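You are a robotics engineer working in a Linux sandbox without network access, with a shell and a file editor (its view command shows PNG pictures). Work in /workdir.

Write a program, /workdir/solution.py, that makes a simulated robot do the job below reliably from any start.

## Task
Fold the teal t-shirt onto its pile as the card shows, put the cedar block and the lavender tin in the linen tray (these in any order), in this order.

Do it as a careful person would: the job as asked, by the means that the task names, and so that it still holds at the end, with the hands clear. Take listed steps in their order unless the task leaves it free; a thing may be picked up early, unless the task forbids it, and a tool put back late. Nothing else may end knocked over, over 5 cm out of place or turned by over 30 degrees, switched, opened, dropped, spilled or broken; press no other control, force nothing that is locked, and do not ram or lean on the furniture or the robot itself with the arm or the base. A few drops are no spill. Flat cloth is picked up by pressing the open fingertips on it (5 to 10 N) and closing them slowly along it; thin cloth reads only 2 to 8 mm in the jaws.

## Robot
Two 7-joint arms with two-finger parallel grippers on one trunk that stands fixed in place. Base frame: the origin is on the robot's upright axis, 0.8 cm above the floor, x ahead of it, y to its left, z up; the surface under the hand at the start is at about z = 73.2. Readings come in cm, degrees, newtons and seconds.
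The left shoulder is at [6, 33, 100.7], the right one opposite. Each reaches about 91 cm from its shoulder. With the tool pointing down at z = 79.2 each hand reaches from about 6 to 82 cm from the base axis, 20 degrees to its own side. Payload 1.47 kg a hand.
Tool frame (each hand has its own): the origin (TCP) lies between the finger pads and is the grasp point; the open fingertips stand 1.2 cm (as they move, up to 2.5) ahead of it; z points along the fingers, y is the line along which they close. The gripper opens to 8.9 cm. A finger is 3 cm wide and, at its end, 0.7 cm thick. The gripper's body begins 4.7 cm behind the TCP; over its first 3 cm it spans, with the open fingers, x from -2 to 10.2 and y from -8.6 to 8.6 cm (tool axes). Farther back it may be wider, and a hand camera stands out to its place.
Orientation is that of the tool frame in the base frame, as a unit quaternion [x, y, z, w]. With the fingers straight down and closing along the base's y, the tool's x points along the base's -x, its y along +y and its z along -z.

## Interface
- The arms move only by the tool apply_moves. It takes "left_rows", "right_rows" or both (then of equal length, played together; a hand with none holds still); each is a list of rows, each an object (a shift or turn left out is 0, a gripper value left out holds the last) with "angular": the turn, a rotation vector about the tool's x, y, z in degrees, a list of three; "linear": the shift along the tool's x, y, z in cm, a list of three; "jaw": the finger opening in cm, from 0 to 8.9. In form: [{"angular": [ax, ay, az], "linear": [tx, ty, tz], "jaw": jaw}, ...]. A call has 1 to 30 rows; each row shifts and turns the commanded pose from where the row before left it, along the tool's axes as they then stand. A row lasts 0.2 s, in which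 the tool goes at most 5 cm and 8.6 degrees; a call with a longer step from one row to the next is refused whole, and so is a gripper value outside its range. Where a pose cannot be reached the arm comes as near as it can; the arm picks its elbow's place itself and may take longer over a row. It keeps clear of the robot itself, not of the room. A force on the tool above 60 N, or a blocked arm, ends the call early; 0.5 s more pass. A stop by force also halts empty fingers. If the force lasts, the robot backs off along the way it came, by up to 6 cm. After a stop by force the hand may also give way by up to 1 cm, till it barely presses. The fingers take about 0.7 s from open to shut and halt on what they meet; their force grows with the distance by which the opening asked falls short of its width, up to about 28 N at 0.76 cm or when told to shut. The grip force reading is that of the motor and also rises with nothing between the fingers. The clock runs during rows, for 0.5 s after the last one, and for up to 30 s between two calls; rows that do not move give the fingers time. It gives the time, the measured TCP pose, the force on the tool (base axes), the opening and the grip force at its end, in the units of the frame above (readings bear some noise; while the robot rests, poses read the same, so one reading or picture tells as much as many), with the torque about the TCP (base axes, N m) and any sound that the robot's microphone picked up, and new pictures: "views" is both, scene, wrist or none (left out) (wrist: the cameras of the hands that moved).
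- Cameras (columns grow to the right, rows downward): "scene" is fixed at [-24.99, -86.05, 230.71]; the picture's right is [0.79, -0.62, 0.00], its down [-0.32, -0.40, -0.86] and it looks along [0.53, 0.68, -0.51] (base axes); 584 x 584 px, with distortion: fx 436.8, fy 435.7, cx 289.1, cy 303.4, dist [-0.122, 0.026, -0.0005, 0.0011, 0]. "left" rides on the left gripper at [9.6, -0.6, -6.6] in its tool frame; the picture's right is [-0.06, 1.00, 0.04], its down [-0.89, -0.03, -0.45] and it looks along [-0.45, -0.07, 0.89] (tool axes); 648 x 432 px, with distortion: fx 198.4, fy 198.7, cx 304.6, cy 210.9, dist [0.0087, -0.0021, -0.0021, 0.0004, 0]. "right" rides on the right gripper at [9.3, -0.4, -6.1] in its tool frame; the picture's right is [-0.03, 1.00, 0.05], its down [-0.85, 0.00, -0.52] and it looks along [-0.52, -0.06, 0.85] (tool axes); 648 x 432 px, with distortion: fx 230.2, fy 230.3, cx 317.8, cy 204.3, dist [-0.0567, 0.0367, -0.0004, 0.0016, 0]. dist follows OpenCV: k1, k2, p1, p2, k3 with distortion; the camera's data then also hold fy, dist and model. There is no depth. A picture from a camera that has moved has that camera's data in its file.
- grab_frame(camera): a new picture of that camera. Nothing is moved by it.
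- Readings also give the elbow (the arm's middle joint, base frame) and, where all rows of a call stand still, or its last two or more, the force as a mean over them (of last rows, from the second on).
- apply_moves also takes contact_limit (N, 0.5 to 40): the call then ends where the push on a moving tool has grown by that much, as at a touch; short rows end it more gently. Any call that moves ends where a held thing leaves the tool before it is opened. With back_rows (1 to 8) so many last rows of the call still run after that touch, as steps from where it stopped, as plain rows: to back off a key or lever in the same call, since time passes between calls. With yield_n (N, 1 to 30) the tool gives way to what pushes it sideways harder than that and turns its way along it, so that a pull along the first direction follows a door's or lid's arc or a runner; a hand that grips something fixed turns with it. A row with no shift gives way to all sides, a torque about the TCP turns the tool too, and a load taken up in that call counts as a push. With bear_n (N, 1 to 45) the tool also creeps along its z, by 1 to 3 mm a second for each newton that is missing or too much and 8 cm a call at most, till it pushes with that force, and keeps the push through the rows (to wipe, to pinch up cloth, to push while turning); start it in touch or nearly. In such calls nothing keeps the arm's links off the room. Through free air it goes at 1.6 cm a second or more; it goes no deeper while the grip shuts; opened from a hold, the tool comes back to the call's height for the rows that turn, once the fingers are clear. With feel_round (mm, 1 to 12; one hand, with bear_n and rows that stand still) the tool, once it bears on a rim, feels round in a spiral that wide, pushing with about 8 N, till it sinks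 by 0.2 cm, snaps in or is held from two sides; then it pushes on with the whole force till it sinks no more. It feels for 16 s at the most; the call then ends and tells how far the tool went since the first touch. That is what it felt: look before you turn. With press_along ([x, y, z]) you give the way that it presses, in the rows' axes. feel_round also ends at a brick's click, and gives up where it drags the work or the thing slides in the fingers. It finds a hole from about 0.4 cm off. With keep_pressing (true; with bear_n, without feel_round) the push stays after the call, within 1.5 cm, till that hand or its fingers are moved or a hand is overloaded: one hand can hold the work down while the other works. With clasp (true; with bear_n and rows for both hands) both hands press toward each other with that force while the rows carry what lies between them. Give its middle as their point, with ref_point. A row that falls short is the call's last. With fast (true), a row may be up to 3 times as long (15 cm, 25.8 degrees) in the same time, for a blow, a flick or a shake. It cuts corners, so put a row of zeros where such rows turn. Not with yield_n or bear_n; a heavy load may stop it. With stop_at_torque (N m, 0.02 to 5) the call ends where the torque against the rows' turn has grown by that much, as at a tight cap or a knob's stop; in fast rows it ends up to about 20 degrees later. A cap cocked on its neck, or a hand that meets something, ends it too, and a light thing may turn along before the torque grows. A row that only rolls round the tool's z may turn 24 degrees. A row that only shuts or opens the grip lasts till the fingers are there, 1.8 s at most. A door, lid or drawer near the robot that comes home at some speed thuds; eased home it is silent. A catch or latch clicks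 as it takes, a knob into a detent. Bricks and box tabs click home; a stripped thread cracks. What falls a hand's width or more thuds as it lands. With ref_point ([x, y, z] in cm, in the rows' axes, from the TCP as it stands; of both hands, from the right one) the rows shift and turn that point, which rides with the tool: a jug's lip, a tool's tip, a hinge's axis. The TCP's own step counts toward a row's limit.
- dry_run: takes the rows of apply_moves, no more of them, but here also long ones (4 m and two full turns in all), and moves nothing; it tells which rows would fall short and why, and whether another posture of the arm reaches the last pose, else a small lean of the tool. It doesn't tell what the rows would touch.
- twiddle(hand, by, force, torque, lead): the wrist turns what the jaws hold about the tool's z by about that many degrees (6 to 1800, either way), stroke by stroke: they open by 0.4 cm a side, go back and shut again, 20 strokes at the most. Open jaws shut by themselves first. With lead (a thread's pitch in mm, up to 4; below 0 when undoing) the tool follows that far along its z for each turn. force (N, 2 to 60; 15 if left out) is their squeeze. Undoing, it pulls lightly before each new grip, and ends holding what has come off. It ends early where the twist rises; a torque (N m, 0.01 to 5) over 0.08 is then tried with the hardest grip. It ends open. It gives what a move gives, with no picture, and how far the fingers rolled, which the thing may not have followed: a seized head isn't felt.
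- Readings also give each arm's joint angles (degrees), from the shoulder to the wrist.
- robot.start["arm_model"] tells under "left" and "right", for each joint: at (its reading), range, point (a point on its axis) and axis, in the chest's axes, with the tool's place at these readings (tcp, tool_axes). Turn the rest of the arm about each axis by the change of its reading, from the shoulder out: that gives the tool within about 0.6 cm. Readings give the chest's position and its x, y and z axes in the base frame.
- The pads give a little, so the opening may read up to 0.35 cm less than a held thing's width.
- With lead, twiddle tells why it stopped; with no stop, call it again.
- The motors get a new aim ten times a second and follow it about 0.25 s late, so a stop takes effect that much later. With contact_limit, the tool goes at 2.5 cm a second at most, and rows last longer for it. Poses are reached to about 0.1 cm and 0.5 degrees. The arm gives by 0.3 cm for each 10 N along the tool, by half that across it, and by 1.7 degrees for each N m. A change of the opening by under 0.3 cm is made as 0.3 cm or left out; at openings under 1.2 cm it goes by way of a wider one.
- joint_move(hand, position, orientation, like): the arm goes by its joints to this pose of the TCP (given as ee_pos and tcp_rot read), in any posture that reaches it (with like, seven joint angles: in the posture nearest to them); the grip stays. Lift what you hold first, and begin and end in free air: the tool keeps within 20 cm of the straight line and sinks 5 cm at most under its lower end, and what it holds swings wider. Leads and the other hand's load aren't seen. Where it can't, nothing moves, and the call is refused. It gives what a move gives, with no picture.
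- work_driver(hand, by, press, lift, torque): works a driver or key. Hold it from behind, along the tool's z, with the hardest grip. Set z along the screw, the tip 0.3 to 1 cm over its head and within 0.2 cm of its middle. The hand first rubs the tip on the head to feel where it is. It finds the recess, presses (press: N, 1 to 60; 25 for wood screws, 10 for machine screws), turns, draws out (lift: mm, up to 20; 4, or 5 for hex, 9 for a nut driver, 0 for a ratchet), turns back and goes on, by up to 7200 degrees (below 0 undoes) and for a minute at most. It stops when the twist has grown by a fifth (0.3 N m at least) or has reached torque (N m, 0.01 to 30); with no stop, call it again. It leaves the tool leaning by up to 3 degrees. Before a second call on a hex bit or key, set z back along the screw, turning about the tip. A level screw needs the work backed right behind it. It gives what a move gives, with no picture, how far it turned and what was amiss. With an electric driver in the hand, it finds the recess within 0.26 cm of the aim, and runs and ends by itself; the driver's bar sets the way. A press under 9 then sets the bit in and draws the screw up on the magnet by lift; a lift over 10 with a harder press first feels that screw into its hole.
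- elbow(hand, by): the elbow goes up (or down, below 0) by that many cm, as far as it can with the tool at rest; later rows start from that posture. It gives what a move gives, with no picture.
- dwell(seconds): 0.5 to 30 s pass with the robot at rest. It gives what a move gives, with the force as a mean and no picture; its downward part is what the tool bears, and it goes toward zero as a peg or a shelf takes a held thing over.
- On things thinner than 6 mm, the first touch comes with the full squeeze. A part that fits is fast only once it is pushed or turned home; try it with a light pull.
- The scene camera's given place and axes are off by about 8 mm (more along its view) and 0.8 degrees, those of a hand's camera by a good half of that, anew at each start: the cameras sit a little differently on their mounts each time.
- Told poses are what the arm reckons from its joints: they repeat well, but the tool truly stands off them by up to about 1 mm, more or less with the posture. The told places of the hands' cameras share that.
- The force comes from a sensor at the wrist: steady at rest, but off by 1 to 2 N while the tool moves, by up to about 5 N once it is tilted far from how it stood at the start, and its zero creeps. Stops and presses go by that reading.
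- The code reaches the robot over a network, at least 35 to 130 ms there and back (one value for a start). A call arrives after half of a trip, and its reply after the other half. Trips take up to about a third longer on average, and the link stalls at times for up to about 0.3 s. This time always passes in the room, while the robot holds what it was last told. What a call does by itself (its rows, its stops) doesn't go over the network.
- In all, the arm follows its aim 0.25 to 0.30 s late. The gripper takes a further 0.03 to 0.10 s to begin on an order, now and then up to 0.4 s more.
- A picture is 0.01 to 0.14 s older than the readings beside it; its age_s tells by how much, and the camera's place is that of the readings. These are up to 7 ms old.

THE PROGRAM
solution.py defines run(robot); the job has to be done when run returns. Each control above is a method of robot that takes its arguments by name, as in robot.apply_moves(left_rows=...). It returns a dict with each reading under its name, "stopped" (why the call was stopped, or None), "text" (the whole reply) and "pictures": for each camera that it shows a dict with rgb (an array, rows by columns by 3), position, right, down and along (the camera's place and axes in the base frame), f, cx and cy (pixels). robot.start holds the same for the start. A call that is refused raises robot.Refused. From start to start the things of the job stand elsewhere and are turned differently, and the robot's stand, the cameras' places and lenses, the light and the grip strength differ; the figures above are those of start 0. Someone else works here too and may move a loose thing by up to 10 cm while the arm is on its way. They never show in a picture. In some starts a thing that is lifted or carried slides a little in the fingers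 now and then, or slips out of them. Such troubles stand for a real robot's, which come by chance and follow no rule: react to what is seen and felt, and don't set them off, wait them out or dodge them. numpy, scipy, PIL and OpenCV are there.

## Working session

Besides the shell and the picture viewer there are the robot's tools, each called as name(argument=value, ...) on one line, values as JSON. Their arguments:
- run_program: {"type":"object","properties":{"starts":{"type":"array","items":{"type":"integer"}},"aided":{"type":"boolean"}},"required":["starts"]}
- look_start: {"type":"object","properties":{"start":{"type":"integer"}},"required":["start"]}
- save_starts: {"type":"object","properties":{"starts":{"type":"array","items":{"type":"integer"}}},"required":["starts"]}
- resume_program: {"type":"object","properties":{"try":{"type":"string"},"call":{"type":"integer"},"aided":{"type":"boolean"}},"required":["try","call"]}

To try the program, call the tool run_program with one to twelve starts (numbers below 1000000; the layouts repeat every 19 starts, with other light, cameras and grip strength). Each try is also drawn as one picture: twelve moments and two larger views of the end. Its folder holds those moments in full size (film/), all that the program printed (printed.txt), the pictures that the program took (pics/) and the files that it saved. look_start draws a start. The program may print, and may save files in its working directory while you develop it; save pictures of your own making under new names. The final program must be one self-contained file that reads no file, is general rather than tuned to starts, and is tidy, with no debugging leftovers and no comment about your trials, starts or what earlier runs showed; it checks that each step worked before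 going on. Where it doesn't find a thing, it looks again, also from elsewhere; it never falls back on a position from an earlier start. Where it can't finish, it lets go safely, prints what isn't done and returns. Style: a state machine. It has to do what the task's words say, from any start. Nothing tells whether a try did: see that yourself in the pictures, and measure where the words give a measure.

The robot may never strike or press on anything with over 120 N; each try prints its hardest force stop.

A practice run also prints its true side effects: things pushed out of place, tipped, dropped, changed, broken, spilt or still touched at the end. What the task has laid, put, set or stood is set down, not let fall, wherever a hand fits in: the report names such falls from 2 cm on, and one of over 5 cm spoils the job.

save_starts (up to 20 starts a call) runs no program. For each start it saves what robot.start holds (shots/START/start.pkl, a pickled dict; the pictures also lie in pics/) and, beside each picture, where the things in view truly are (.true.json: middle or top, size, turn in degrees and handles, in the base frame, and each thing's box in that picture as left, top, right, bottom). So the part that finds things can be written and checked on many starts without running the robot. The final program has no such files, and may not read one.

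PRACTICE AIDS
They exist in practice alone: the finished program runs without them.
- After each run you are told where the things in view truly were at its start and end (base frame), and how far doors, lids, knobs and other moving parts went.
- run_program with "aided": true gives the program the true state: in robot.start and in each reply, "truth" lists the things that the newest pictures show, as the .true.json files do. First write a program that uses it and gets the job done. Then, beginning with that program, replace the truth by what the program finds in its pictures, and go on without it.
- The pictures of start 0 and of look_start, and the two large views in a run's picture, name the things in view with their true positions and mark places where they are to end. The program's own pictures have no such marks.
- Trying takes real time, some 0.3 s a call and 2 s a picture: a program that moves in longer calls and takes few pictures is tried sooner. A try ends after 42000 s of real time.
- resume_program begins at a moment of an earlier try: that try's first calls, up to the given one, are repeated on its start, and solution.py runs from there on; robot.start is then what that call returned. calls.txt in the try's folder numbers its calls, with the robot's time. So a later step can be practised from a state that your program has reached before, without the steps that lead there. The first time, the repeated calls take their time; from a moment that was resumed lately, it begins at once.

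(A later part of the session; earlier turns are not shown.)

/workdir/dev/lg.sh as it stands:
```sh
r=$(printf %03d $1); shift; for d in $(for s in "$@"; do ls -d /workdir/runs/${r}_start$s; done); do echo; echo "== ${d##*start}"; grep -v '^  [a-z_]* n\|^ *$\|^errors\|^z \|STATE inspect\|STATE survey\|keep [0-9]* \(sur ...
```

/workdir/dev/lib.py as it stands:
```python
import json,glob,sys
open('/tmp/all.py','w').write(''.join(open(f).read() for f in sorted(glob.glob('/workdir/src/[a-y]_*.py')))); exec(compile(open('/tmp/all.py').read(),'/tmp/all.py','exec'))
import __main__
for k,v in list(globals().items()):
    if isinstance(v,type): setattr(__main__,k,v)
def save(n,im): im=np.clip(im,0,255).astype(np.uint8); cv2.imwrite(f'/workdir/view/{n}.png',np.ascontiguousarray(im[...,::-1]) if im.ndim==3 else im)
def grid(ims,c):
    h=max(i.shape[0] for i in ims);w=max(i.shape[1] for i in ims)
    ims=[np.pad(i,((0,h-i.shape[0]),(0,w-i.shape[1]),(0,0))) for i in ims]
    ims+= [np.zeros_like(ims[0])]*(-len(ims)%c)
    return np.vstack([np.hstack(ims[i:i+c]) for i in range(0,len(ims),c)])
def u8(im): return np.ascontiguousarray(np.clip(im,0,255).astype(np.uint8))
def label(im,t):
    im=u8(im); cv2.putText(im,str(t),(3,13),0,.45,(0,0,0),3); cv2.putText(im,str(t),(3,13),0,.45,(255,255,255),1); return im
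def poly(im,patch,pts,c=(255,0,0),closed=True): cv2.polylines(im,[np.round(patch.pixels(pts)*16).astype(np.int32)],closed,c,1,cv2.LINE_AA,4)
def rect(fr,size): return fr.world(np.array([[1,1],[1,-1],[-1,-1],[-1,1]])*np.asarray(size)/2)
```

run_program(starts=[11,30,49,68,87,106,125,144,163,182,3,4], aided=true)

```text
start 11: the program ran to its end; ended at 244 s after 127 calls; force stops 0; side effects: none; picture: runs/017_start11/film.png
truly, at the start (base frame, cm): teal baby t-shirt middle [69.1, -11.4, 74.5], its own corners (two of the hem, then the upper outer ends) [[52.7, 4.2, 74.4], [49.4, -22.5, 74.7], [75.3, -33.3, 74.5], [80.4, 8.2, 74.5]], the middle of its top edge [85.1, -13.4, 74.4], 100% lying open; cedar block middle [61.3, 29.3, 75.2], turned -73.0 degrees; linen tray top [64.4, -53.7, 74.6], turned -98.0 degrees; lavender tin middle [59.9, 15.2, 75.3], turned 0.0 degrees
truly, at the end (base frame, cm): teal baby t-shirt middle [58.8, -53.0, 80.6], its own corners (two of the hem, then the upper outer ends) [[62.8, -60.6, 78.8], [65.5, -53.4, 80.0], [61.1, -58.9, 80.1], [60.5, -46.8, 81.5]], the middle of its top edge [66.2, -58.5, 79.3], 24% lying open; cedar block middle [75.9, -50.6, 75.6], turned -8.0 degrees; lavender tin middle [74.7, -59.7, 75.7], turned -51.0 degrees; folded baby t-shirt middle [59.7, -53.6, 77.6], turned -97.0 degrees; folded baby t-shirt middle [60.4, -53.0, 75.6], turned -100.0 degrees; linen tray middle [64.4, -53.7, 75.3], turned -98.0 degrees; folding card middle [88.2, -53.2, 85.9], turned -95.0 degrees
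truly, parts that move: brown carton left bottom flap turns from 90 (shut) to 0 (open) degrees: 0 at the start, 0 to 0 on the way, 0 at the end; brown carton back bottom flap turns from 90 (shut) to 0 (open) degrees: 0 at the start, 0 to 0 on the way, 0 at the end; brown carton back wall turns from 90 (shut) to 0 (open) degrees: 178 at the start, 178 to 178 on the way, 178 at the end

start 30: the program ran to its end; ended at 247 s after 126 calls; force stops 0; side effects: none; picture: runs/017_start30/film.png
truly, at the start (base frame, cm): teal baby t-shirt middle [69.1, -11.4, 74.5], its own corners (two of the hem, then the upper outer ends) [[52.7, 4.2, 74.4], [49.4, -22.5, 74.7], [75.3, -33.3, 74.5], [80.4, 8.2, 74.5]], the middle of its top edge [85.1, -13.4, 74.4], 100% lying open; cedar block middle [61.3, 29.3, 75.2], turned -73.0 degrees; linen tray top [64.4, -53.7, 74.6], turned -98.0 degrees; lavender tin middle [59.9, 15.2, 75.3], turned 0.0 degrees
truly, at the end (base frame, cm): teal baby t-shirt middle [58.3, -52.3, 80.0], its own corners (two of the hem, then the upper outer ends) [[62.2, -61.3, 78.8], [65.5, -52.2, 79.4], [59.7, -57.9, 80.3], [62.1, -46.9, 79.9]], the middle of its top edge [66.3, -56.8, 78.8], 27% lying open; cedar block middle [75.4, -50.5, 75.6], turned -8.0 degrees; lavender tin middle [74.7, -59.6, 75.7], turned -50.0 degrees; folded baby t-shirt middle [59.7, -53.6, 77.6], turned -97.0 degrees; folded baby t-shirt middle [60.4, -53.0, 75.6], turned -100.0 degrees; linen tray middle [64.4, -53.7, 75.3], turned -98.0 degrees; folding card middle [88.2, -53.2, 85.9], turned -95.0 degrees
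truly, parts that move: brown carton left bottom flap turns from 90 (shut) to 0 (open) degrees: 0 at the start, 0 to 0 on the way, 0 at the end; brown carton back bottom flap turns from 90 (shut) to 0 (open) degrees: 0 at the start, 0 to 0 on the way, 0 at the end; brown carton back wall turns from 90 (shut) to 0 (open) degrees: 178 at the start, 178 to 178 on the way, 178 at the end; brown carton back top flap turns from 90 (shut) to 0 (open) degrees: 0 at the start, 0 to 0 on the way, 0 at the end

start 49: the program ran to its end; ended at 252 s after 128 calls; force stops 0; side effects: none; picture: runs/017_start49/film.png
truly, at the start (base frame, cm): teal baby t-shirt middle [69.1, -11.4, 74.5], its own corners (two of the hem, then the upper outer ends) [[52.7, 4.2, 74.4], [49.4, -22.5, 74.7], [75.3, -33.3, 74.5], [80.4, 8.2, 74.5]], the middle of its top edge [85.1, -13.4, 74.4], 100% lying open; cedar block middle [61.3, 29.3, 75.2], turned -73.0 degrees; linen tray top [64.4, -53.7, 74.6], turned -98.0 degrees; lavender tin middle [59.9, 15.2, 75.3], turned 0.0 degrees; folded baby t-shirt middle [59.7, -53.6, 77.6], turned -97.0 degrees; folded baby t-shirt middle [60.4, -53.0, 75.6], turned -100.0 degrees; linen tray middle [64.4, -53.7, 75.3], turned -98.0 degrees; folding card middle [88.2, -53.2, 85.9], turned -95.0 degrees
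truly, at the end (base frame, cm): teal baby t-shirt middle [58.9, -53.0, 80.1], its own corners (two of the hem, then the upper outer ends) [[64.5, -57.7, 79.3], [65.4, -52.4, 79.3], [61.7, -57.1, 80.8], [61.6, -46.6, 79.0]], the middle of its top edge [68.5, -55.2, 78.7], 26% lying open; cedar block middle [75.7, -50.7, 75.6], turned -8.0 degrees; lavender tin middle [74.3, -59.8, 75.7], turned -53.0 degrees; folded baby t-shirt middle [59.7, -53.5, 77.6], turned -97.0 degrees; folded baby t-shirt middle [60.4, -53.0, 75.6], turned -100.0 degrees; linen tray middle [64.4, -53.7, 75.3], turned -98.0 degrees; folding card middle [88.2, -53.2, 85.9], turned -95.0 degrees
truly, parts that move: brown carton left bottom flap turns from 90 (shut) to 0 (open) degrees: 0 at the start, 0 to 0 on the way, 0 at the end; brown carton left wall turns from 90 (shut) to 0 (open) degrees: 2 at the start, 2 to 2 on the way, 2 at the end; brown carton front bottom flap turns from 90 (shut) to 0 (open) degrees: 0 at the start, 0 to 0 on the way, 0 at the end; brown carton back bottom flap turns from 90 (shut) to 0 (open) degrees: 0 at the start, 0 to 0 on the way, 0 at the end; brown carton back wall turns from 90 (shut) to 0 (open) degrees: 178 at the start, 178 to 178 on the way, 178 at the end; brown carton back top flap turns from 90 (shut) to 0 (open) degrees: 0 at the start, 0 to 0 on the way, 0 at the end

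start 68: the program ran to its end; ended at 245 s after 127 calls; force stops 0; side effects: none; picture: runs/017_start68/film.png
truly, at the start (base frame, cm): teal baby t-shirt middle [69.1, -11.4, 74.5], its own corners (two of the hem, then the upper outer ends) [[52.7, 4.2, 74.4], [49.4, -22.5, 74.7], [75.3, -33.3, 74.5], [80.4, 8.2, 74.5]], the middle of its top edge [85.1, -13.4, 74.4], 100% lying open; cedar block middle [61.3, 29.3, 75.2], turned -73.0 degrees; linen tray top [64.4, -53.7, 74.6], turned -98.0 degrees; lavender tin middle [59.9, 15.2, 75.3], turned 0.0 degrees
truly, at the end (base frame, cm): teal baby t-shirt middle [58.6, -54.1, 80.3], its own corners (two of the hem, then the upper outer ends) [[61.8, -57.6, 78.8], [64.8, -51.1, 78.8], [65.4, -56.3, 79.1], [62.1, -48.1, 78.8]], the middle of its top edge [68.5, -57.2, 78.5], 29% lying open; cedar block middle [76.0, -50.7, 75.6], turned -8.0 degrees; lavender tin middle [74.9, -59.8, 75.7], turned -51.0 degrees; folded baby t-shirt middle [59.7, -53.5, 77.6], turned -97.0 degrees; folded baby t-shirt middle [60.4, -53.0, 75.6], turned -100.0 degrees; linen tray middle [64.4, -53.7, 75.3], turned -98.0 degrees; folding card middle [88.2, -53.2, 85.9], turned -95.0 degrees
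truly, parts that move: brown carton left bottom flap turns from 90 (shut) to 0 (open) degrees: 0 at the start, 0 to 0 on the way, 0 at the end; brown carton front bottom flap turns from 90 (shut) to 0 (open) degrees: 0 at the start, 0 to 0 on the way, 0 at the end; brown carton back bottom flap turns from 90 (shut) to 0 (open) degrees: 0 at the start, 0 to 0 on the way, 0 at the end; brown carton back wall turns from 90 (shut) to 0 (open) degrees: 178 at the start, 178 to 178 on the way, 178 at the end; brown carton back top flap turns from 90 (shut) to 0 (open) degrees: 0 at the start, 0 to 0 on the way, 0 at the end

start 87: the program ran to its end; ended at 295 s after 129 calls; force stops 0; side effects: none; picture: runs/017_start87/film.png
truly, at the start (base frame, cm): teal baby t-shirt middle [69.1, -11.4, 74.5], its own corners (two of the hem, then the upper outer ends) [[52.7, 4.2, 74.4], [49.4, -22.5, 74.7], [75.3, -33.3, 74.5], [80.4, 8.2, 74.5]], the middle of its top edge [85.1, -13.4, 74.4], 100% lying open; cedar block middle [61.3, 29.3, 75.2], turned -73.0 degrees; linen tray top [64.4, -53.7, 74.6], turned -98.0 degrees; lavender tin middle [59.9, 15.2, 75.3], turned 0.0 degrees
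truly, at the end (base frame, cm): teal baby t-shirt middle [73.6, -9.6, 74.9], its own corners (two of the hem, then the upper outer ends) [[57.9, 2.3, 75.1], [58.0, -22.2, 75.5], [79.9, -28.7, 75.1], [83.1, 9.6, 75.5]], the middle of its top edge [75.1, -8.9, 75.5], 73% lying open; cedar block middle [61.3, 29.3, 75.2], turned -73.0 degrees; linen tray top [64.4, -53.7, 74.6], turned -98.0 degrees; lavender tin middle [59.9, 15.2, 75.3], turned 0.0 degrees; folding card middle [88.2, -53.2, 85.9], turned -95.0 degrees; linen tray middle [64.4, -53.7, 75.3], turned -98.0 degrees; folded baby t-shirt middle [60.4, -53.0, 75.6], turned -100.0 degrees; folded baby t-shirt middle [59.7, -53.6, 77.6], turned -97.0 degrees
truly, parts that move: brown carton left bottom flap turns from 90 (shut) to 0 (open) degrees: 0 at the start, 0 to 0 on the way, 0 at the end; brown carton back bottom flap turns from 90 (shut) to 0 (open) degrees: 0 at the start, 0 to 0 on the way, 0 at the end; brown carton back wall turns from 90 (shut) to 0 (open) degrees: 178 at the start, 178 to 178 on the way, 178 at the end; brown carton back top flap turns from 90 (shut) to 0 (open) degrees: 0 at the start, 0 to 0 on the way, 0 at the end

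start 106: the program ran to its end; ended at 237 s after 104 calls; force stops 0; side effects: none; picture: runs/017_start106/film.png
truly, at the start (base frame, cm): teal baby t-shirt middle [69.1, -11.4, 74.5], its own corners (two of the hem, then the upper outer ends) [[52.7, 4.2, 74.4], [49.4, -22.5, 74.7], [75.3, -33.3, 74.5], [80.4, 8.2, 74.5]], the middle of its top edge [85.1, -13.4, 74.4], 100% lying open; cedar block middle [61.3, 29.3, 75.2], turned -73.0 degrees; linen tray top [64.4, -53.7, 74.6], turned -98.0 degrees; lavender tin middle [59.9, 15.2, 75.3], turned 0.0 degrees; folded baby t-shirt middle [59.7, -53.6, 77.6], turned -97.0 degrees; folded baby t-shirt middle [60.4, -53.0, 75.6], turned -100.0 degrees; linen tray middle [64.4, -53.7, 75.3], turned -98.0 degrees
truly, at the end (base frame, cm): teal baby t-shirt middle [73.0, -10.1, 74.9], its own corners (two of the hem, then the upper outer ends) [[58.1, 3.4, 75.2], [56.0, -21.2, 75.3], [81.6, -29.9, 75.0], [83.0, 9.0, 74.6]], the middle of its top edge [79.7, -11.0, 74.4], 80% lying open; cedar block middle [61.3, 29.3, 75.2], turned -73.0 degrees; linen tray top [64.4, -53.7, 74.6], turned -98.0 degrees; lavender tin middle [59.9, 15.2, 75.3], turned 0.0 degrees; folding card middle [88.2, -53.2, 85.9], turned -95.0 degrees; linen tray middle [64.4, -53.7, 75.3], turned -98.0 degrees; folded baby t-shirt middle [60.4, -53.0, 75.6], turned -100.0 degrees; folded baby t-shirt middle [59.7, -53.6, 77.6], turned -97.0 degrees
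truly, parts that move: brown carton back bottom flap turns from 90 (shut) to 0 (open) degrees: 0 at the start, 0 to 0 on the way, 0 at the end; brown carton back wall turns from 90 (shut) to 0 (open) degrees: 178 at the start, 178 to 178 on the way, 178 at the end; brown carton back top flap turns from 90 (shut) to 0 (open) degrees: 0 at the start, 0 to 0 on the way, 0 at the end

start 125: the program ran to its end; ended at 244 s after 126 calls; force stops 0; side effects: none; picture: runs/017_start125/film.png
truly, at the start (base frame, cm): teal baby t-shirt middle [69.1, -11.4, 74.5], its own corners (two of the hem, then the upper outer ends) [[52.7, 4.2, 74.4], [49.4, -22.5, 74.7], [75.3, -33.3, 74.5], [80.4, 8.2, 74.5]], the middle of its top edge [85.1, -13.4, 74.4], 100% lying open; cedar block middle [61.3, 29.3, 75.2], turned -73.0 degrees; linen tray top [64.4, -53.7, 74.6], turned -98.0 degrees; lavender tin middle [59.9, 15.2, 75.3], turned 0.0 degrees; folded baby t-shirt middle [59.7, -53.6, 77.6], turned -97.0 degrees; folded baby t-shirt middle [60.4, -53.0, 75.6], turned -100.0 degrees; linen tray middle [64.4, -53.7, 75.3], turned -98.0 degrees
truly, at the end (base frame, cm): teal baby t-shirt middle [58.3, -53.4, 80.1], its own corners (two of the hem, then the upper outer ends) [[66.8, -62.0, 78.7], [66.8, -53.9, 80.0], [58.3, -59.9, 78.9], [60.6, -50.9, 80.0]], the middle of its top edge [65.9, -55.5, 79.9], 28% lying open; cedar block middle [75.6, -50.6, 75.6], turned -9.0 degrees; lavender tin middle [74.8, -59.9, 75.7], turned -50.0 degrees; folded baby t-shirt middle [59.7, -53.6, 77.6], turned -97.0 degrees; folded baby t-shirt middle [60.4, -53.0, 75.6], turned -100.0 degrees; linen tray middle [64.4, -53.7, 75.3], turned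 -98.0 degrees; folding card middle [88.2, -53.2, 85.9], turned -95.0 degrees
truly, parts that move: brown carton left bottom flap turns from 90 (shut) to 0 (open) degrees: 0 at the start, 0 to 0 on the way, 0 at the end; brown carton left wall turns from 90 (shut) to 0 (open) degrees: 2 at the start, 2 to 2 on the way, 2 at the end; brown carton left top flap turns from 90 (shut) to 0 (open) degrees: 0 at the start, 0 to 0 on the way, 0 at the end; brown carton back bottom flap turns from 90 (shut) to 0 (open) degrees: 0 at the start, 0 to 0 on the way, 0 at the end; brown carton back wall turns from 90 (shut) to 0 (open) degrees: 178 at the start, 178 to 178 on the way, 178 at the end; brown carton back top flap turns from 90 (shut) to 0 (open) degrees: 0 at the start, 0 to 0 on the way, 0 at the end

start 144: the program ran to its end; ended at 253 s after 127 calls; force stops 0; side effects: none; picture: runs/017_start144/film.png
truly, at the start (base frame, cm): teal baby t-shirt middle [69.1, -11.4, 74.5], its own corners (two of the hem, then the upper outer ends) [[52.7, 4.2, 74.4], [49.4, -22.5, 74.7], [75.3, -33.3, 74.5], [80.4, 8.2, 74.5]], the middle of its top edge [85.1, -13.4, 74.4], 100% lying open; cedar block middle [61.3, 29.3, 75.2], turned -73.0 degrees; linen tray top [64.4, -53.7, 74.6], turned -98.0 degrees; lavender tin middle [59.9, 15.2, 75.3], turned 0.0 degrees
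truly, at the end (base frame, cm): teal baby t-shirt middle [57.9, -48.1, 78.7], its own corners (two of the hem, then the upper outer ends) [[66.0, -56.7, 79.6], [67.0, -47.6, 78.8], [61.2, -38.9, 75.1], [55.1, -44.7, 74.7]], the middle of its top edge [59.8, -37.3, 75.0], 38% lying open; cedar block middle [75.6, -50.8, 75.6], turned -8.0 degrees; lavender tin middle [74.8, -59.9, 75.7], turned -50.0 degrees; folded baby t-shirt middle [59.7, -53.6, 77.6], turned -97.0 degrees; folded baby t-shirt middle [60.4, -53.0, 75.6], turned -100.0 degrees; linen tray middle [64.4, -53.7, 75.3], turned -98.0 degrees; folding card middle [88.2, -53.2, 85.9], turned -95.0 degrees
truly, parts that move: brown carton left bottom flap turns from 90 (shut) to 0 (open) degrees: 0 at the start, 0 to 0 on the way, 0 at the end; brown carton front bottom flap turns from 90 (shut) to 0 (open) degrees: 0 at the start, 0 to 0 on the way, 0 at the end; brown carton back bottom flap turns from 90 (shut) to 0 (open) degrees: 0 at the start, 0 to 0 on the way, 0 at the end; brown carton back wall turns from 90 (shut) to 0 (open) degrees: 178 at the start, 178 to 178 on the way, 178 at the end; brown carton back top flap turns from 90 (shut) to 0 (open) degrees: 0 at the start, 0 to 0 on the way, 0 at the end

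start 163: the program ran to its end; ended at 262 s after 138 calls; force stops 0; side effects: none; picture: runs/017_start163/film.png
truly, at the start (base frame, cm): teal baby t-shirt middle [69.1, -11.4, 74.5], its own corners (two of the hem, then the upper outer ends) [[52.7, 4.2, 74.4], [49.4, -22.5, 74.7], [75.3, -33.3, 74.5], [80.4, 8.2, 74.5]], the middle of its top edge [85.1, -13.4, 74.4], 100% lying open; cedar block middle [61.3, 29.3, 75.2], turned -73.0 degrees; linen tray top [64.4, -53.7, 74.6], turned -98.0 degrees; lavender tin middle [59.9, 15.2, 75.3], turned 0.0 degrees; folded baby t-shirt middle [59.7, -53.6, 77.6], turned -97.0 degrees; folded baby t-shirt middle [60.4, -53.0, 75.6], turned -100.0 degrees; linen tray middle [64.4, -53.7, 75.3], turned -98.0 degrees
truly, at the end (base frame, cm): teal baby t-shirt middle [58.3, -54.1, 80.5], its own corners (two of the hem, then the upper outer ends) [[65.2, -53.0, 79.4], [64.4, -59.8, 79.9], [60.1, -51.9, 81.1], [57.2, -58.8, 79.5]], the middle of its top edge [65.7, -56.9, 79.2], 24% lying open; cedar block middle [75.6, -50.7, 75.6], turned -8.0 degrees; lavender tin middle [74.4, -59.7, 75.7], turned -51.0 degrees; folded baby t-shirt middle [59.7, -53.5, 77.6], turned -97.0 degrees; folded baby t-shirt middle [60.4, -53.0, 75.6], turned -100.0 degrees; linen tray middle [64.4, -53.7, 75.3], turned -98.0 degrees; folding card middle [88.2, -53.2, 85.9], turned -95.0 degrees
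truly, parts that move: brown carton left bottom flap turns from 90 (shut) to 0 (open) degrees: 0 at the start, 0 to 0 on the way, 0 at the end; brown carton back bottom flap turns from 90 (shut) to 0 (open) degrees: 0 at the start, 0 to 0 on the way, 0 at the end; brown carton back wall turns from 90 (shut) to 0 (open) degrees: 178 at the start, 178 to 178 on the way, 178 at the end

start 182: the program ran to its end; ended at 303 s after 149 calls; force stops 0; side effects: none; picture: runs/017_start182/film.png
truly, at the start (base frame, cm): teal baby t-shirt middle [69.1, -11.4, 74.5], its own corners (two of the hem, then the upper outer ends) [[52.7, 4.2, 74.4], [49.4, -22.5, 74.7], [75.3, -33.3, 74.5], [80.4, 8.2, 74.5]], the middle of its top edge [85.1, -13.4, 74.4], 100% lying open; cedar block middle [61.3, 29.3, 75.2], turned -73.0 degrees; linen tray top [64.4, -53.7, 74.6], turned -98.0 degrees; lavender tin middle [59.9, 15.2, 75.3], turned 0.0 degrees; folded baby t-shirt middle [59.7, -53.6, 77.6], turned -97.0 degrees; folded baby t-shirt middle [60.4, -53.0, 75.6], turned -100.0 degrees; linen tray middle [64.4, -53.7, 75.3], turned -98.0 degrees; folding card middle [88.2, -53.2, 85.9], turned -95.0 degrees
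truly, at the end (base frame, cm): teal baby t-shirt middle [57.5, -53.4, 80.2], its own corners (two of the hem, then the upper outer ends) [[64.7, -52.2, 79.2], [64.5, -59.7, 80.1], [58.8, -51.0, 80.5], [54.2, -54.4, 79.1]], the middle of its top edge [66.6, -55.5, 78.8], 25% lying open; cedar block middle [75.7, -50.6, 75.6], turned -8.0 degrees; lavender tin middle [74.6, -59.5, 75.7], turned -50.0 degrees; folded baby t-shirt middle [59.7, -53.6, 77.6], turned -97.0 degrees; folded baby t-shirt middle [60.4, -53.0, 75.6], turned -100.0 degrees; linen tray middle [64.4, -53.7, 75.3], turned -98.0 degrees; folding card middle [88.2, -53.2, 85.9], turned -95.0 degrees
truly, parts that move: brown carton left bottom flap turns from 90 (shut) to 0 (open) degrees: 0 at the start, 0 to 0 on the way, 0 at the end; brown carton front bottom flap turns from 90 (shut) to 0 (open) degrees: 0 at the start, 0 to 0 on the way, 0 at the end; brown carton back bottom flap turns from 90 (shut) to 0 (open) degrees: 0 at the start, 0 to 0 on the way, 0 at the end; brown carton back wall turns from 90 (shut) to 0 (open) degrees: 178 at the start, 178 to 178 on the way, 178 at the end; brown carton back top flap turns from 90 (shut) to 0 (open) degrees: 0 at the start, 0 to 0 on the way, 0 at the end

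start 3: the program ran to its end; ended at 248 s after 108 calls; force stops 0; side effects: none; picture: runs/017_start3/film.png
truly, at the start (base frame, cm): teal baby t-shirt middle [76.5, 38.1, 76.9], its own corners (two of the hem, then the upper outer ends) [[81.2, 42.0, 73.7], [77.9, 40.4, 73.7], [68.1, 42.7, 74.1], [80.5, 29.2, 73.6]], the middle of its top edge [68.6, 33.3, 74.2], 24% lying open; cedar block middle [56.0, 49.6, 74.6], turned -91.0 degrees; linen tray top [70.5, -23.5, 73.9], turned -90.0 degrees; lavender tin middle [56.4, 39.0, 74.7], turned 3.0 degrees; folded baby t-shirt middle [65.9, -24.0, 76.9], turned -89.0 degrees
truly, at the end (base frame, cm): teal baby t-shirt middle [62.3, 13.3, 74.0], its own corners (two of the hem, then the upper outer ends) [[74.1, -4.1, 73.8], [56.0, -3.0, 74.3], [61.5, 22.7, 74.1], [80.1, 21.2, 73.8]], the middle of its top edge [60.2, 28.4, 73.7], 78% lying open; cedar block middle [56.0, 49.6, 74.6], turned -91.0 degrees; linen tray top [70.5, -23.5, 73.9], turned -90.0 degrees; lavender tin middle [56.4, 39.0, 74.7], turned 3.0 degrees; folded baby t-shirt middle [65.9, -24.0, 76.9], turned -89.0 degrees; folded baby t-shirt middle [66.4, -23.4, 74.9], turned -92.0 degrees; linen tray middle [70.5, -23.5, 74.6], turned -90.0 degrees; folding card middle [93.7, -23.4, 85.2], turned -87.0 degrees; brown carton back bottom flap middle [54.2, -1.3, 40.2], turned to 0.0 degrees (shut 90.0, open 0.0)
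truly, parts that move: brown carton back wall turns from 90 (shut) to 0 (open) degrees: 178 at the start, 178 to 178 on the way, 178 at the end; brown carton back bottom flap turns from 90 (shut) to 0 (open) degrees: 0 at the start, 0 to 0 on the way, 0 at the end

start 4: the program ran to its end; ended at 239 s after 106 calls; force stops 0; side effects: none; picture: runs/017_start4/film.png
truly, at the start (base frame, cm): teal baby t-shirt middle [75.8, 33.4, 76.6], its own corners (two of the hem, then the upper outer ends) [[73.2, 31.9, 73.7], [70.2, 37.9, 73.7], [71.7, 41.0, 73.7], [81.6, 28.0, 73.8]], the middle of its top edge [74.3, 36.0, 77.3], 22% lying open; cedar block middle [54.3, 44.0, 74.6], turned -49.0 degrees; linen tray top [69.9, -25.7, 74.0], turned -82.0 degrees; lavender tin middle [55.1, 34.1, 74.7], turned 20.0 degrees
truly, at the end (base frame, cm): teal baby t-shirt middle [72.0, 11.4, 74.4], its own corners (two of the hem, then the upper outer ends) [[57.3, -3.1, 74.0], [55.4, 21.5, 74.6], [79.7, 31.5, 74.7], [81.9, -6.0, 74.4]], the middle of its top edge [81.9, 11.0, 73.7], 79% lying open; cedar block middle [54.3, 44.0, 74.6], turned -49.0 degrees; lavender tin middle [55.1, 34.1, 74.7], turned 20.0 degrees; linen tray middle [69.9, -25.7, 74.8], turned -82.0 degrees; folding card middle [93.5, -27.7, 85.2], turned -85.0 degrees; folded baby t-shirt middle [65.9, -26.2, 75.0], turned -83.0 degrees; folded baby t-shirt middle [65.5, -26.9, 77.0], turned -81.0 degrees
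truly, parts that move: brown carton left wall turns from 90 (shut) to 0 (open) degrees: 2 at the start, 2 to 2 on the way, 2 at the end; brown carton back wall turns from 90 (shut) to 0 (open) degrees: 178 at the start, 178 to 178 on the way, 178 at the end; brown carton left bottom flap turns from 90 (shut) to 0 (open) degrees: 0 at the start, 0 to 0 on the way, 0 at the end; brown carton front bottom flap turns from 90 (shut) to 0 (open) degrees: 0 at the start, 0 to 0 on the way, 0 at the end; brown carton back bottom flap turns from 90 (shut) to 0 (open) degrees: 0 at the start, 0 to 0 on the way, 0 at the end; brown carton back top flap turns from 90 (shut) to 0 (open) degrees: 0 at the start, 0 to 0 on the way, 0 at the end; brown carton right wall turns from 90 (shut) to 0 (open) degrees: 2 at the start, 2 to 2 on the way, 2 at the end; brown carton right bottom flap turns from 90 (shut) to 0 (open) degrees: -0 at the start, -0 to -0 on the way, -0 at the end
```

```bash
cd /workdir/dev; sh lg.sh 17 11 30 49 68 125 144 163 182 | sed 's/>take_stock.*//; s/misfit 0.[01][0-9]* yaw -4 crease \[116[^>]*//; s/TRUE corners[^n]*//; s/TRUE //g' | cut -c1-700; R=12 python3 kv.py 8 7.8 '17_11/cloth@-1:' '17_30/cloth@-1:' '17_49/cloth@-1:' '17_68/cloth@-1:' '17_125/cloth@-1:' '17_144/cloth@-1:' '17_163/cloth@-1:' '17_182/cloth@-1:' '17_*/final'
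```

```text
== 11
#6  top 0.8 misfit 0.07 yaw -3 crease [116.7 85.7] down False >spread spread right flips False askew 68 35 20 #7  top 2.3 misfit 0.08 yaw -84 crease [6.1 8.5] down False >fold_far_side #8  top 3.3 oblong [34.9 14.2] 0.9 [10.9 2.9] 89 >turn_strip #9  top 3.0 oblong [34.2 14.3] 0.9 [20.5 4.9] 16 >fold_hem #10  top 3.5 oblong [18.2 16. ] 0.85 [16.5 5.3] 20 >stack stack 45 -8 >check_stack #13 on pile [-8.9 -7.7] [8.3 7.8] [17.8 15.6]  top 11.3  neck [ 7.2 -3.9] 
== 30
#6  top 0.8 misfit 0.08 yaw -3 crease [116.7 85.7] down False >spread spread right flips False askew 68 35 20 #7  top 2.3 misfit 0.08 yaw -87 crease [6.6 7.6] down False >fold_far_side #8  top 2.5 oblong [34.4 14.4] 0.95 [10.6 1.7] 90 >turn_strip #9  top 2.5 oblong [34.4 14.9] 0.9 [19.4 4.4] 20 >fold_hem #10  top 3.0 oblong [18.2 15.5] 0.9 [16.3 5.5] 20 >stack stack 45 -8 >check_stack #13 on pile [-10.3 -8.2] [8.2 9. ] [18.1 16.4]  top 9.6  neck [ 7. -2.5] 
== 49
#6  top 0.8 misfit 0.11 yaw -3 crease [116.7 85.7] down False >spread spread right flips False askew 68 35 20 #7  top 2.1 misfit 0.07 yaw -87 crease [7.9 8.9] down False >fold_far_side #8  top 2.3 oblong [34.9 14.8] 0.93 [10.3 2.1] 89 >turn_strip #9  top 2.2 oblong [35. 15.4] 0.88 [20.7 4.5] 16 >fold_hem #10  top 3.1 oblong [17.9 16.3] 0.86 [17.3 4.5] 22 >stack stack 45 -98 >check_stack #13 on pile [-8.8 -7.2] [9.4 8. ] [18.2 15.2]  top 8.9  neck [ 9.1 -0.3] 
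== 68
#6  top 0.8 misfit 0.09 yaw -3 crease [116.7 85.7] down False >spread spread right flips False askew 67 35 20 #7  top 2.4 misfit 0.07 yaw -88 crease [7.8 8.5] down False >fold_far_side #8  top 2.5 oblong [34.9 14.4] 0.92 [9.9 1.7] 89 >turn_strip #9  top 2.4 oblong [35.1 14.5] 0.92 [20.6 4.6] 16 >fold_hem #10  top 3.8 oblong [18.3 15. ] 0.9 [14.3 6.2] 18 >stack stack 45 -98 >check_stack #13 on pile [-10.5 -8.1] [9.8 7.9] [20.7 15.8]  top 9.6  neck [ 9.4 -2.3] 
== 125
#6  top 0.9 >spread spread left flips False askew -74 35 20 #7  top 2.7 misfit 0.08 yaw 88 crease [8.5 9.1] down False >fold_far_side #8  top 3.7 oblong [35.3 14.7] 0.83 [ 7.8 -1.5] 93 >turn_strip #9  top 3.7 oblong [35.5 14.2] 0.85 [20.1 9.1] 20 >fold_hem #10  top 3.9 oblong [17.4 15.5] 0.86 [13.8 7.5] 19 >stack stack 55 -8 >check_stack #13 on pile [-9.3 -9.5] [8.7 9. ] [18. 18.6]  top 8.8  neck [ 6.5 -0.9] 
== 144
#6  top 1.0 misfit 0.11 yaw -3 crease [116.7 85.7] down False >spread spread right flips False askew 68 35 20 #7  top 2.6 misfit 0.06 yaw -87 crease [7.7 8.6] down False >fold_far_side #8  top 2.9 oblong [35.3 15.3] 0.86 [9.3 2. ] 90 >turn_strip #9  top 2.7 oblong [34.8 15.3] 0.86 [20.9 4.3] 15 >fold_hem #10  top 4.3 oblong [18. 15.8] 0.85 [17.6 5. ] 15 >stack stack 45 -8 >check_stack #13 on pile [-10.2 -8.7] [ 6.8 16. ] [16.6 26.5]  top 8.9  neck [-2.1 16.5] 
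== 163
#6  top 0.9 >spread spread left flips False askew -75 35 20 #7  top 1.9 misfit 0.11 yaw 88 crease [7.9 8.3] down False >spread spread left flips True askew -20 35 20 #8  top 2.4 misfit 0.32 yaw 93 crease [8.8 8.1] down True >fold_far_side #9  top 3.4 oblong [34.4 15. ] 0.89 [9.4 0.9] 94 >turn_strip #10  top 3.3 oblong [34.8 14.7] 0.88 [20.1 8.8] 19 >fold_hem #11  top 4.2 oblong [17.8 14.7] 0.88 [16.9 8.2] 19 >stack stack 45 -8 >check_stack #14 on pile [-8.8 -9.2] [9.1 7.8] [17.7 17.1]  top 10.0  neck [ 6.5 -2.2] 
== 182
#6  top 0.8 >spread spread left flips False askew -75 35 20 #7  top 1.9 misfit 0.11 yaw 88 crease [7.6 9. ] down False >spread spread left flips True askew -21 35 20 #8  top 2.1 misfit 0.21 yaw 92 crease [8.8 7.8] down True >fold_far_side HITCH a pinch took no cloth #9  top 2.2 misfit 0.28 yaw 91 crease [7.9 7.3] down True >fold_far_side #10  top 3.3 oblong [34.9 15.6] 0.94 [10.7 0.7] 90 >turn_strip #11  top 3.4 oblong [35.7 15.6] 0.9 [19.1 8.6] 21 >fold_hem #12  top 3.5 oblong [17.3 15.6] 0.92 [16.4 8.1] 21 >stack stack 45 82 >check_stack #15 on pile [-9.7 -8.2] [8.6 8. ] [18.3 15.8]  top 9.4  neck [ 7. -0.9] 
```

View /workdir/view/a.png

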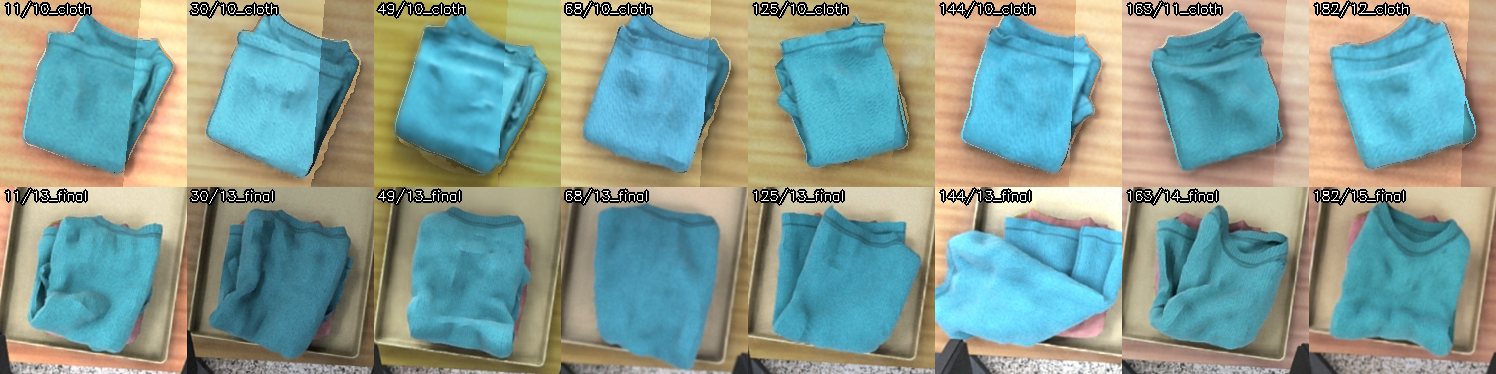

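```bash
cd /workdir/dev; cat > sv.py <<'E'
"""sv.py cols scale run_start/hand@slice ...: central crops of wrist pictures"""
from lib import *
ims=[]
for a in sys.argv[3:]:
    d,sel=a.split('/'); r,s=d.split('_'); D=glob.glob(f'/workdir/runs/{int(r):03d}_start{s}')+glob.glob(f'/workdir/runs/{int(r):03d}_start{s}_*')
    fs=sorted(glob.glob(D[0]+'/pics/*t.png'))
    for n in sel.split(','):
        for f in (eval('fs['+n+']') if ':' in n else [f for f in fs if os.path.basename(f).lstrip('0').startswith(n[:-1]+'_'+n[-1])]):
            im=cv2.imread(f)[20:380,120:520,::-1]; sc=float(sys.argv[2]); ims.append(label(cv2.resize(im,None,fx=sc,fy=sc,interpolation=cv2.INTER_AREA),s+' '+os.path.basename(f)[:5]))
save('a',grid(ims,int(sys.argv[1])))
E
for s in 49 68 182; do ls ../runs/017_start$s/pics | grep png | tail -28 | head -16 | sed 's/_\(.\).*/\1/' | tr '\n' ' '; echo; done; grep -A12 "STATE stack" ../runs/017_start182/printed.txt | sed 's/| l [^|]*//; s/q\[.*//' | cut -c1-100; grep -h -A12 "STATE stack" ../runs/017_start{49,68}/printed.txt | grep pinch | sed 's/| l [^|]*//; s/q\[.*//'
```

```text
027l 029l 030r 044l 045r 055l 056r 066l 067r 077l 078r 082r 088r 089r 091r 092r 
027l 029l 030r 044l 045r 055l 056r 065l 066r 077l 078r 082r 088r 089r 091r 092r 
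047r 061l 062r 071l 072r 082l 083r 091l 092r 104l 105r 108r 114r 115r 117r 118r 
STATE stack t 167.3
  keep 116 job
  look n9 dt3.0 t170 r925 | r [ 57.7 -53.4  93. ] F0 8.88 
  keep 13 down
  stack n11 dt3.4 t174 r929 | r [57.7 -3.8 90.3] F0 8.88 
stack 45 82
  pinch n12 dt3.2 t177 r937 | r [60.1 -3.1 75. ] F1 8.28 
  pinch n8 dt2.4 t179 r984 | r [64.1 -1.8 75.2] F9 1.24 
  stack n7 dt2.1 t181 r1033 | r [69.5 -0.2 87.7] F1 1.15 
  stack n28 dt6.3 t188 r1145 | r [ 68.2 -54.8  95.3] F1 1.08 
  stack n3 dt1.4 t189 r1168 | r [ 68.3 -54.8  90.5] F0 1.08 
  stack n4 dt1.5 t191 r1192 | r [ 61.6 -53.8  86.6] F0 1.08 
  carry n5 dt1.7 t192 r1225 | r [ 56.6 -53.   80.5] F2 1.03 
  pinch n11 dt3.7 t129 r699 | r [60.5 -2.  76.2] F0 7.56 
  pinch n8 dt2.5 t131 r736 | r [63.8 -3.3 75. ] F10 1.08 
  pinch n12 dt3.0 t124 r725 | r [56.2 -0.1 75. ] F3 4.84 
  pinch n8 dt2.2 t126 r767 | r [58.1 -0.8 75. ] F7 0.65 
```

```bash
cd /workdir/dev; ls ../runs/017_start182/pics | grep png | tail -13 | head -6 | tr '\n' ' '; python3 sv.py 7 0.55 '17_49/-16:-8' '17_68/-16:-8' '17_182/-16:-8'; python3 sv.py 8 0.49 '17_49/-16:-8' '17_68/-16:-8' '17_182/-16:-8'
```

```text
118_right.png 119_right.png 124_right.png 127_right.png 128_left.png 134_right.png 
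```

View /workdir/view/a.png

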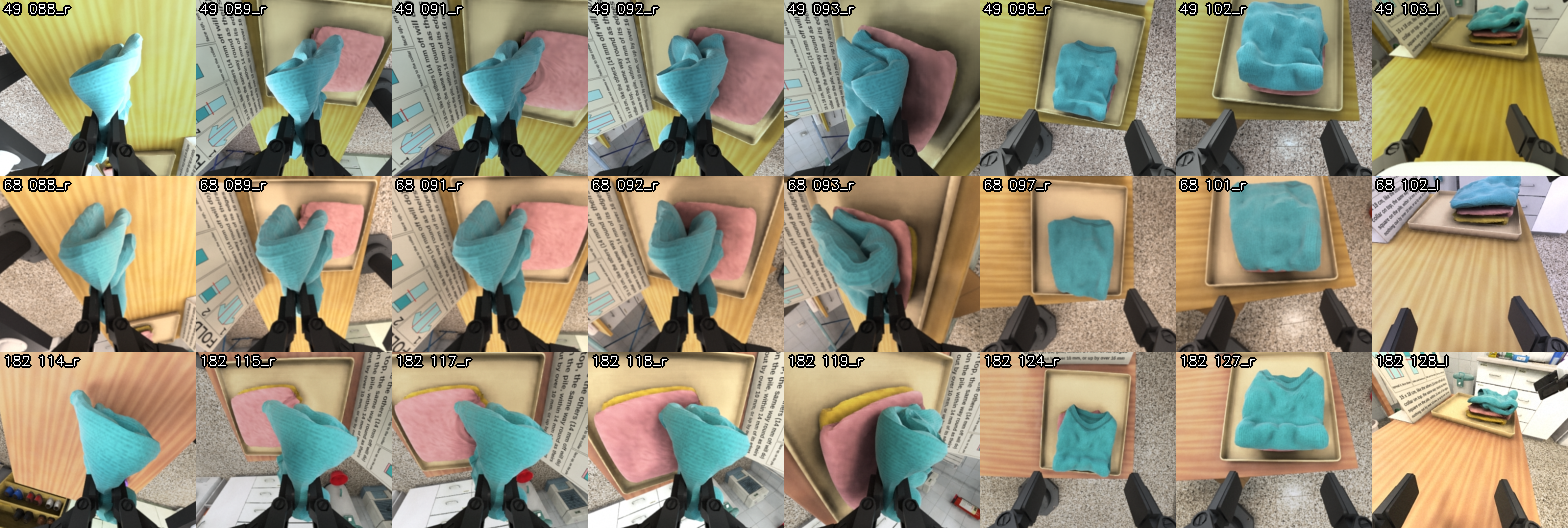

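```bash
cd /workdir/dev; cat > /tmp/v.py <<'E'
import sys; sys.path.insert(0,'/workdir/dev')
from lib import *
ims=[]
for s,a,b in ((49,'103_left','102_right'),(68,'102_left','101_right'),(182,'128_left','127_right')):
    im=cv2.imread(f'/workdir/runs/017_start{s}/pics/{a}.png')[20:170,300:500,::-1]; ims.append(cv2.resize(im,(400,300),interpolation=cv2.INTER_CUBIC))
im=cv2.imread(f'/workdir/runs/017_start182/pics/127_right.png')[30:230,190:456,::-1]; ims.append(cv2.resize(im,(400,300),interpolation=cv2.INTER_CUBIC))
save('a',grid(ims,4))
E
python3 /tmp/v.py; awk '$2>160 && $2<200' ../runs/017_start182/calls.txt | awk '{printf "%s:%s:%s ", $1,$2,substr($4,1,3)}'; sh lg.sh 17 87 106 3 4 | sed 's/TRUE //g; s/ down / /g; s/>spread spread/>spread/g; s/flips //g; s/misfit/m/g; s/crease//g'
```

```text
79:163.9:joi 80:167.3:app 81:167.5:gra 82:167.6:gra 83:167.8:dry 84:170.3:app 85:170.4:gra 86:173.7:app 87:173.8:dry 88:176.9:app 89:179.3:app 90:181.4:app 91:187.7:app 92:189.1:app 93:190.6:app 94:192.3:app 95:194.9:app 96:198.4:joi 97:199.8:app 
== 87
#6  top 0.8 m 0.08 yaw -3  [116.7 85.7] False >spread left False askew -75 35 20 #7  top 2.2 m 0.08 yaw 88  [7.6 9.2] False >fold_far_side #8  top 3.1 oblong [35.5 15.7] 0.79 [ 7.8 -3. ] 95 >untangle span 36.5 #11  top 3.3 m 0.37 yaw -126  [-11. 9.2] None >untangle span 40.4 #14  top 3.0 m 0.28 yaw -137  [-10. 13.4] False >spread right False askew -67 35 20 #15  top 4.3 m 1.45 >untangle span 39.7 
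== 106
#6  top 0.9 m 0.11 yaw -3  [116.7 85.7] False >spread left False askew -75 35 20 #7  top 2.3 m 0.09 yaw 88  [8.3 9.1] False >fold_far_side #8  top 3.4 oblong [34.9 15.8] 0.8 [ 7.6 -2.1] 92 >untangle span 39.2 #11  top 3.0 m 0.31 yaw -63  [11.3 -3.4] None >spread right False askew 6 35 20 #12  top 2.8 m 0.56 yaw -81  [2.1 6.8] None >untangle span 41.0 
== 3
#6  top 11.3 >untangle span 40.3 #9  top 2.3 m 0.18 yaw 145  [-11.6 14.6] False >spread left False askew 67 35 20 #10  top 4.8 m 1.39 >untangle span 39.9 #13  top 3.1 m 0.25 yaw 134  [-8.5 14.3] False >spread left False askew 66 60 35 #14  top 2.9 m 0.44 yaw 84  [3.3 4.6] False >spread left True askew -29 35 20 
== 4
#6  top 9.7 >untangle span 39.2 #9  top 2.9 m 0.29 yaw 139  [-9.7 14.8] False >untangle span 40.6 #12  top 2.7 m 0.32 yaw 2  [23.6 -7.3] None >spread right False askew 67 35 20 #13  top 4.1 m 1.17 >untangle span 39.5 
```

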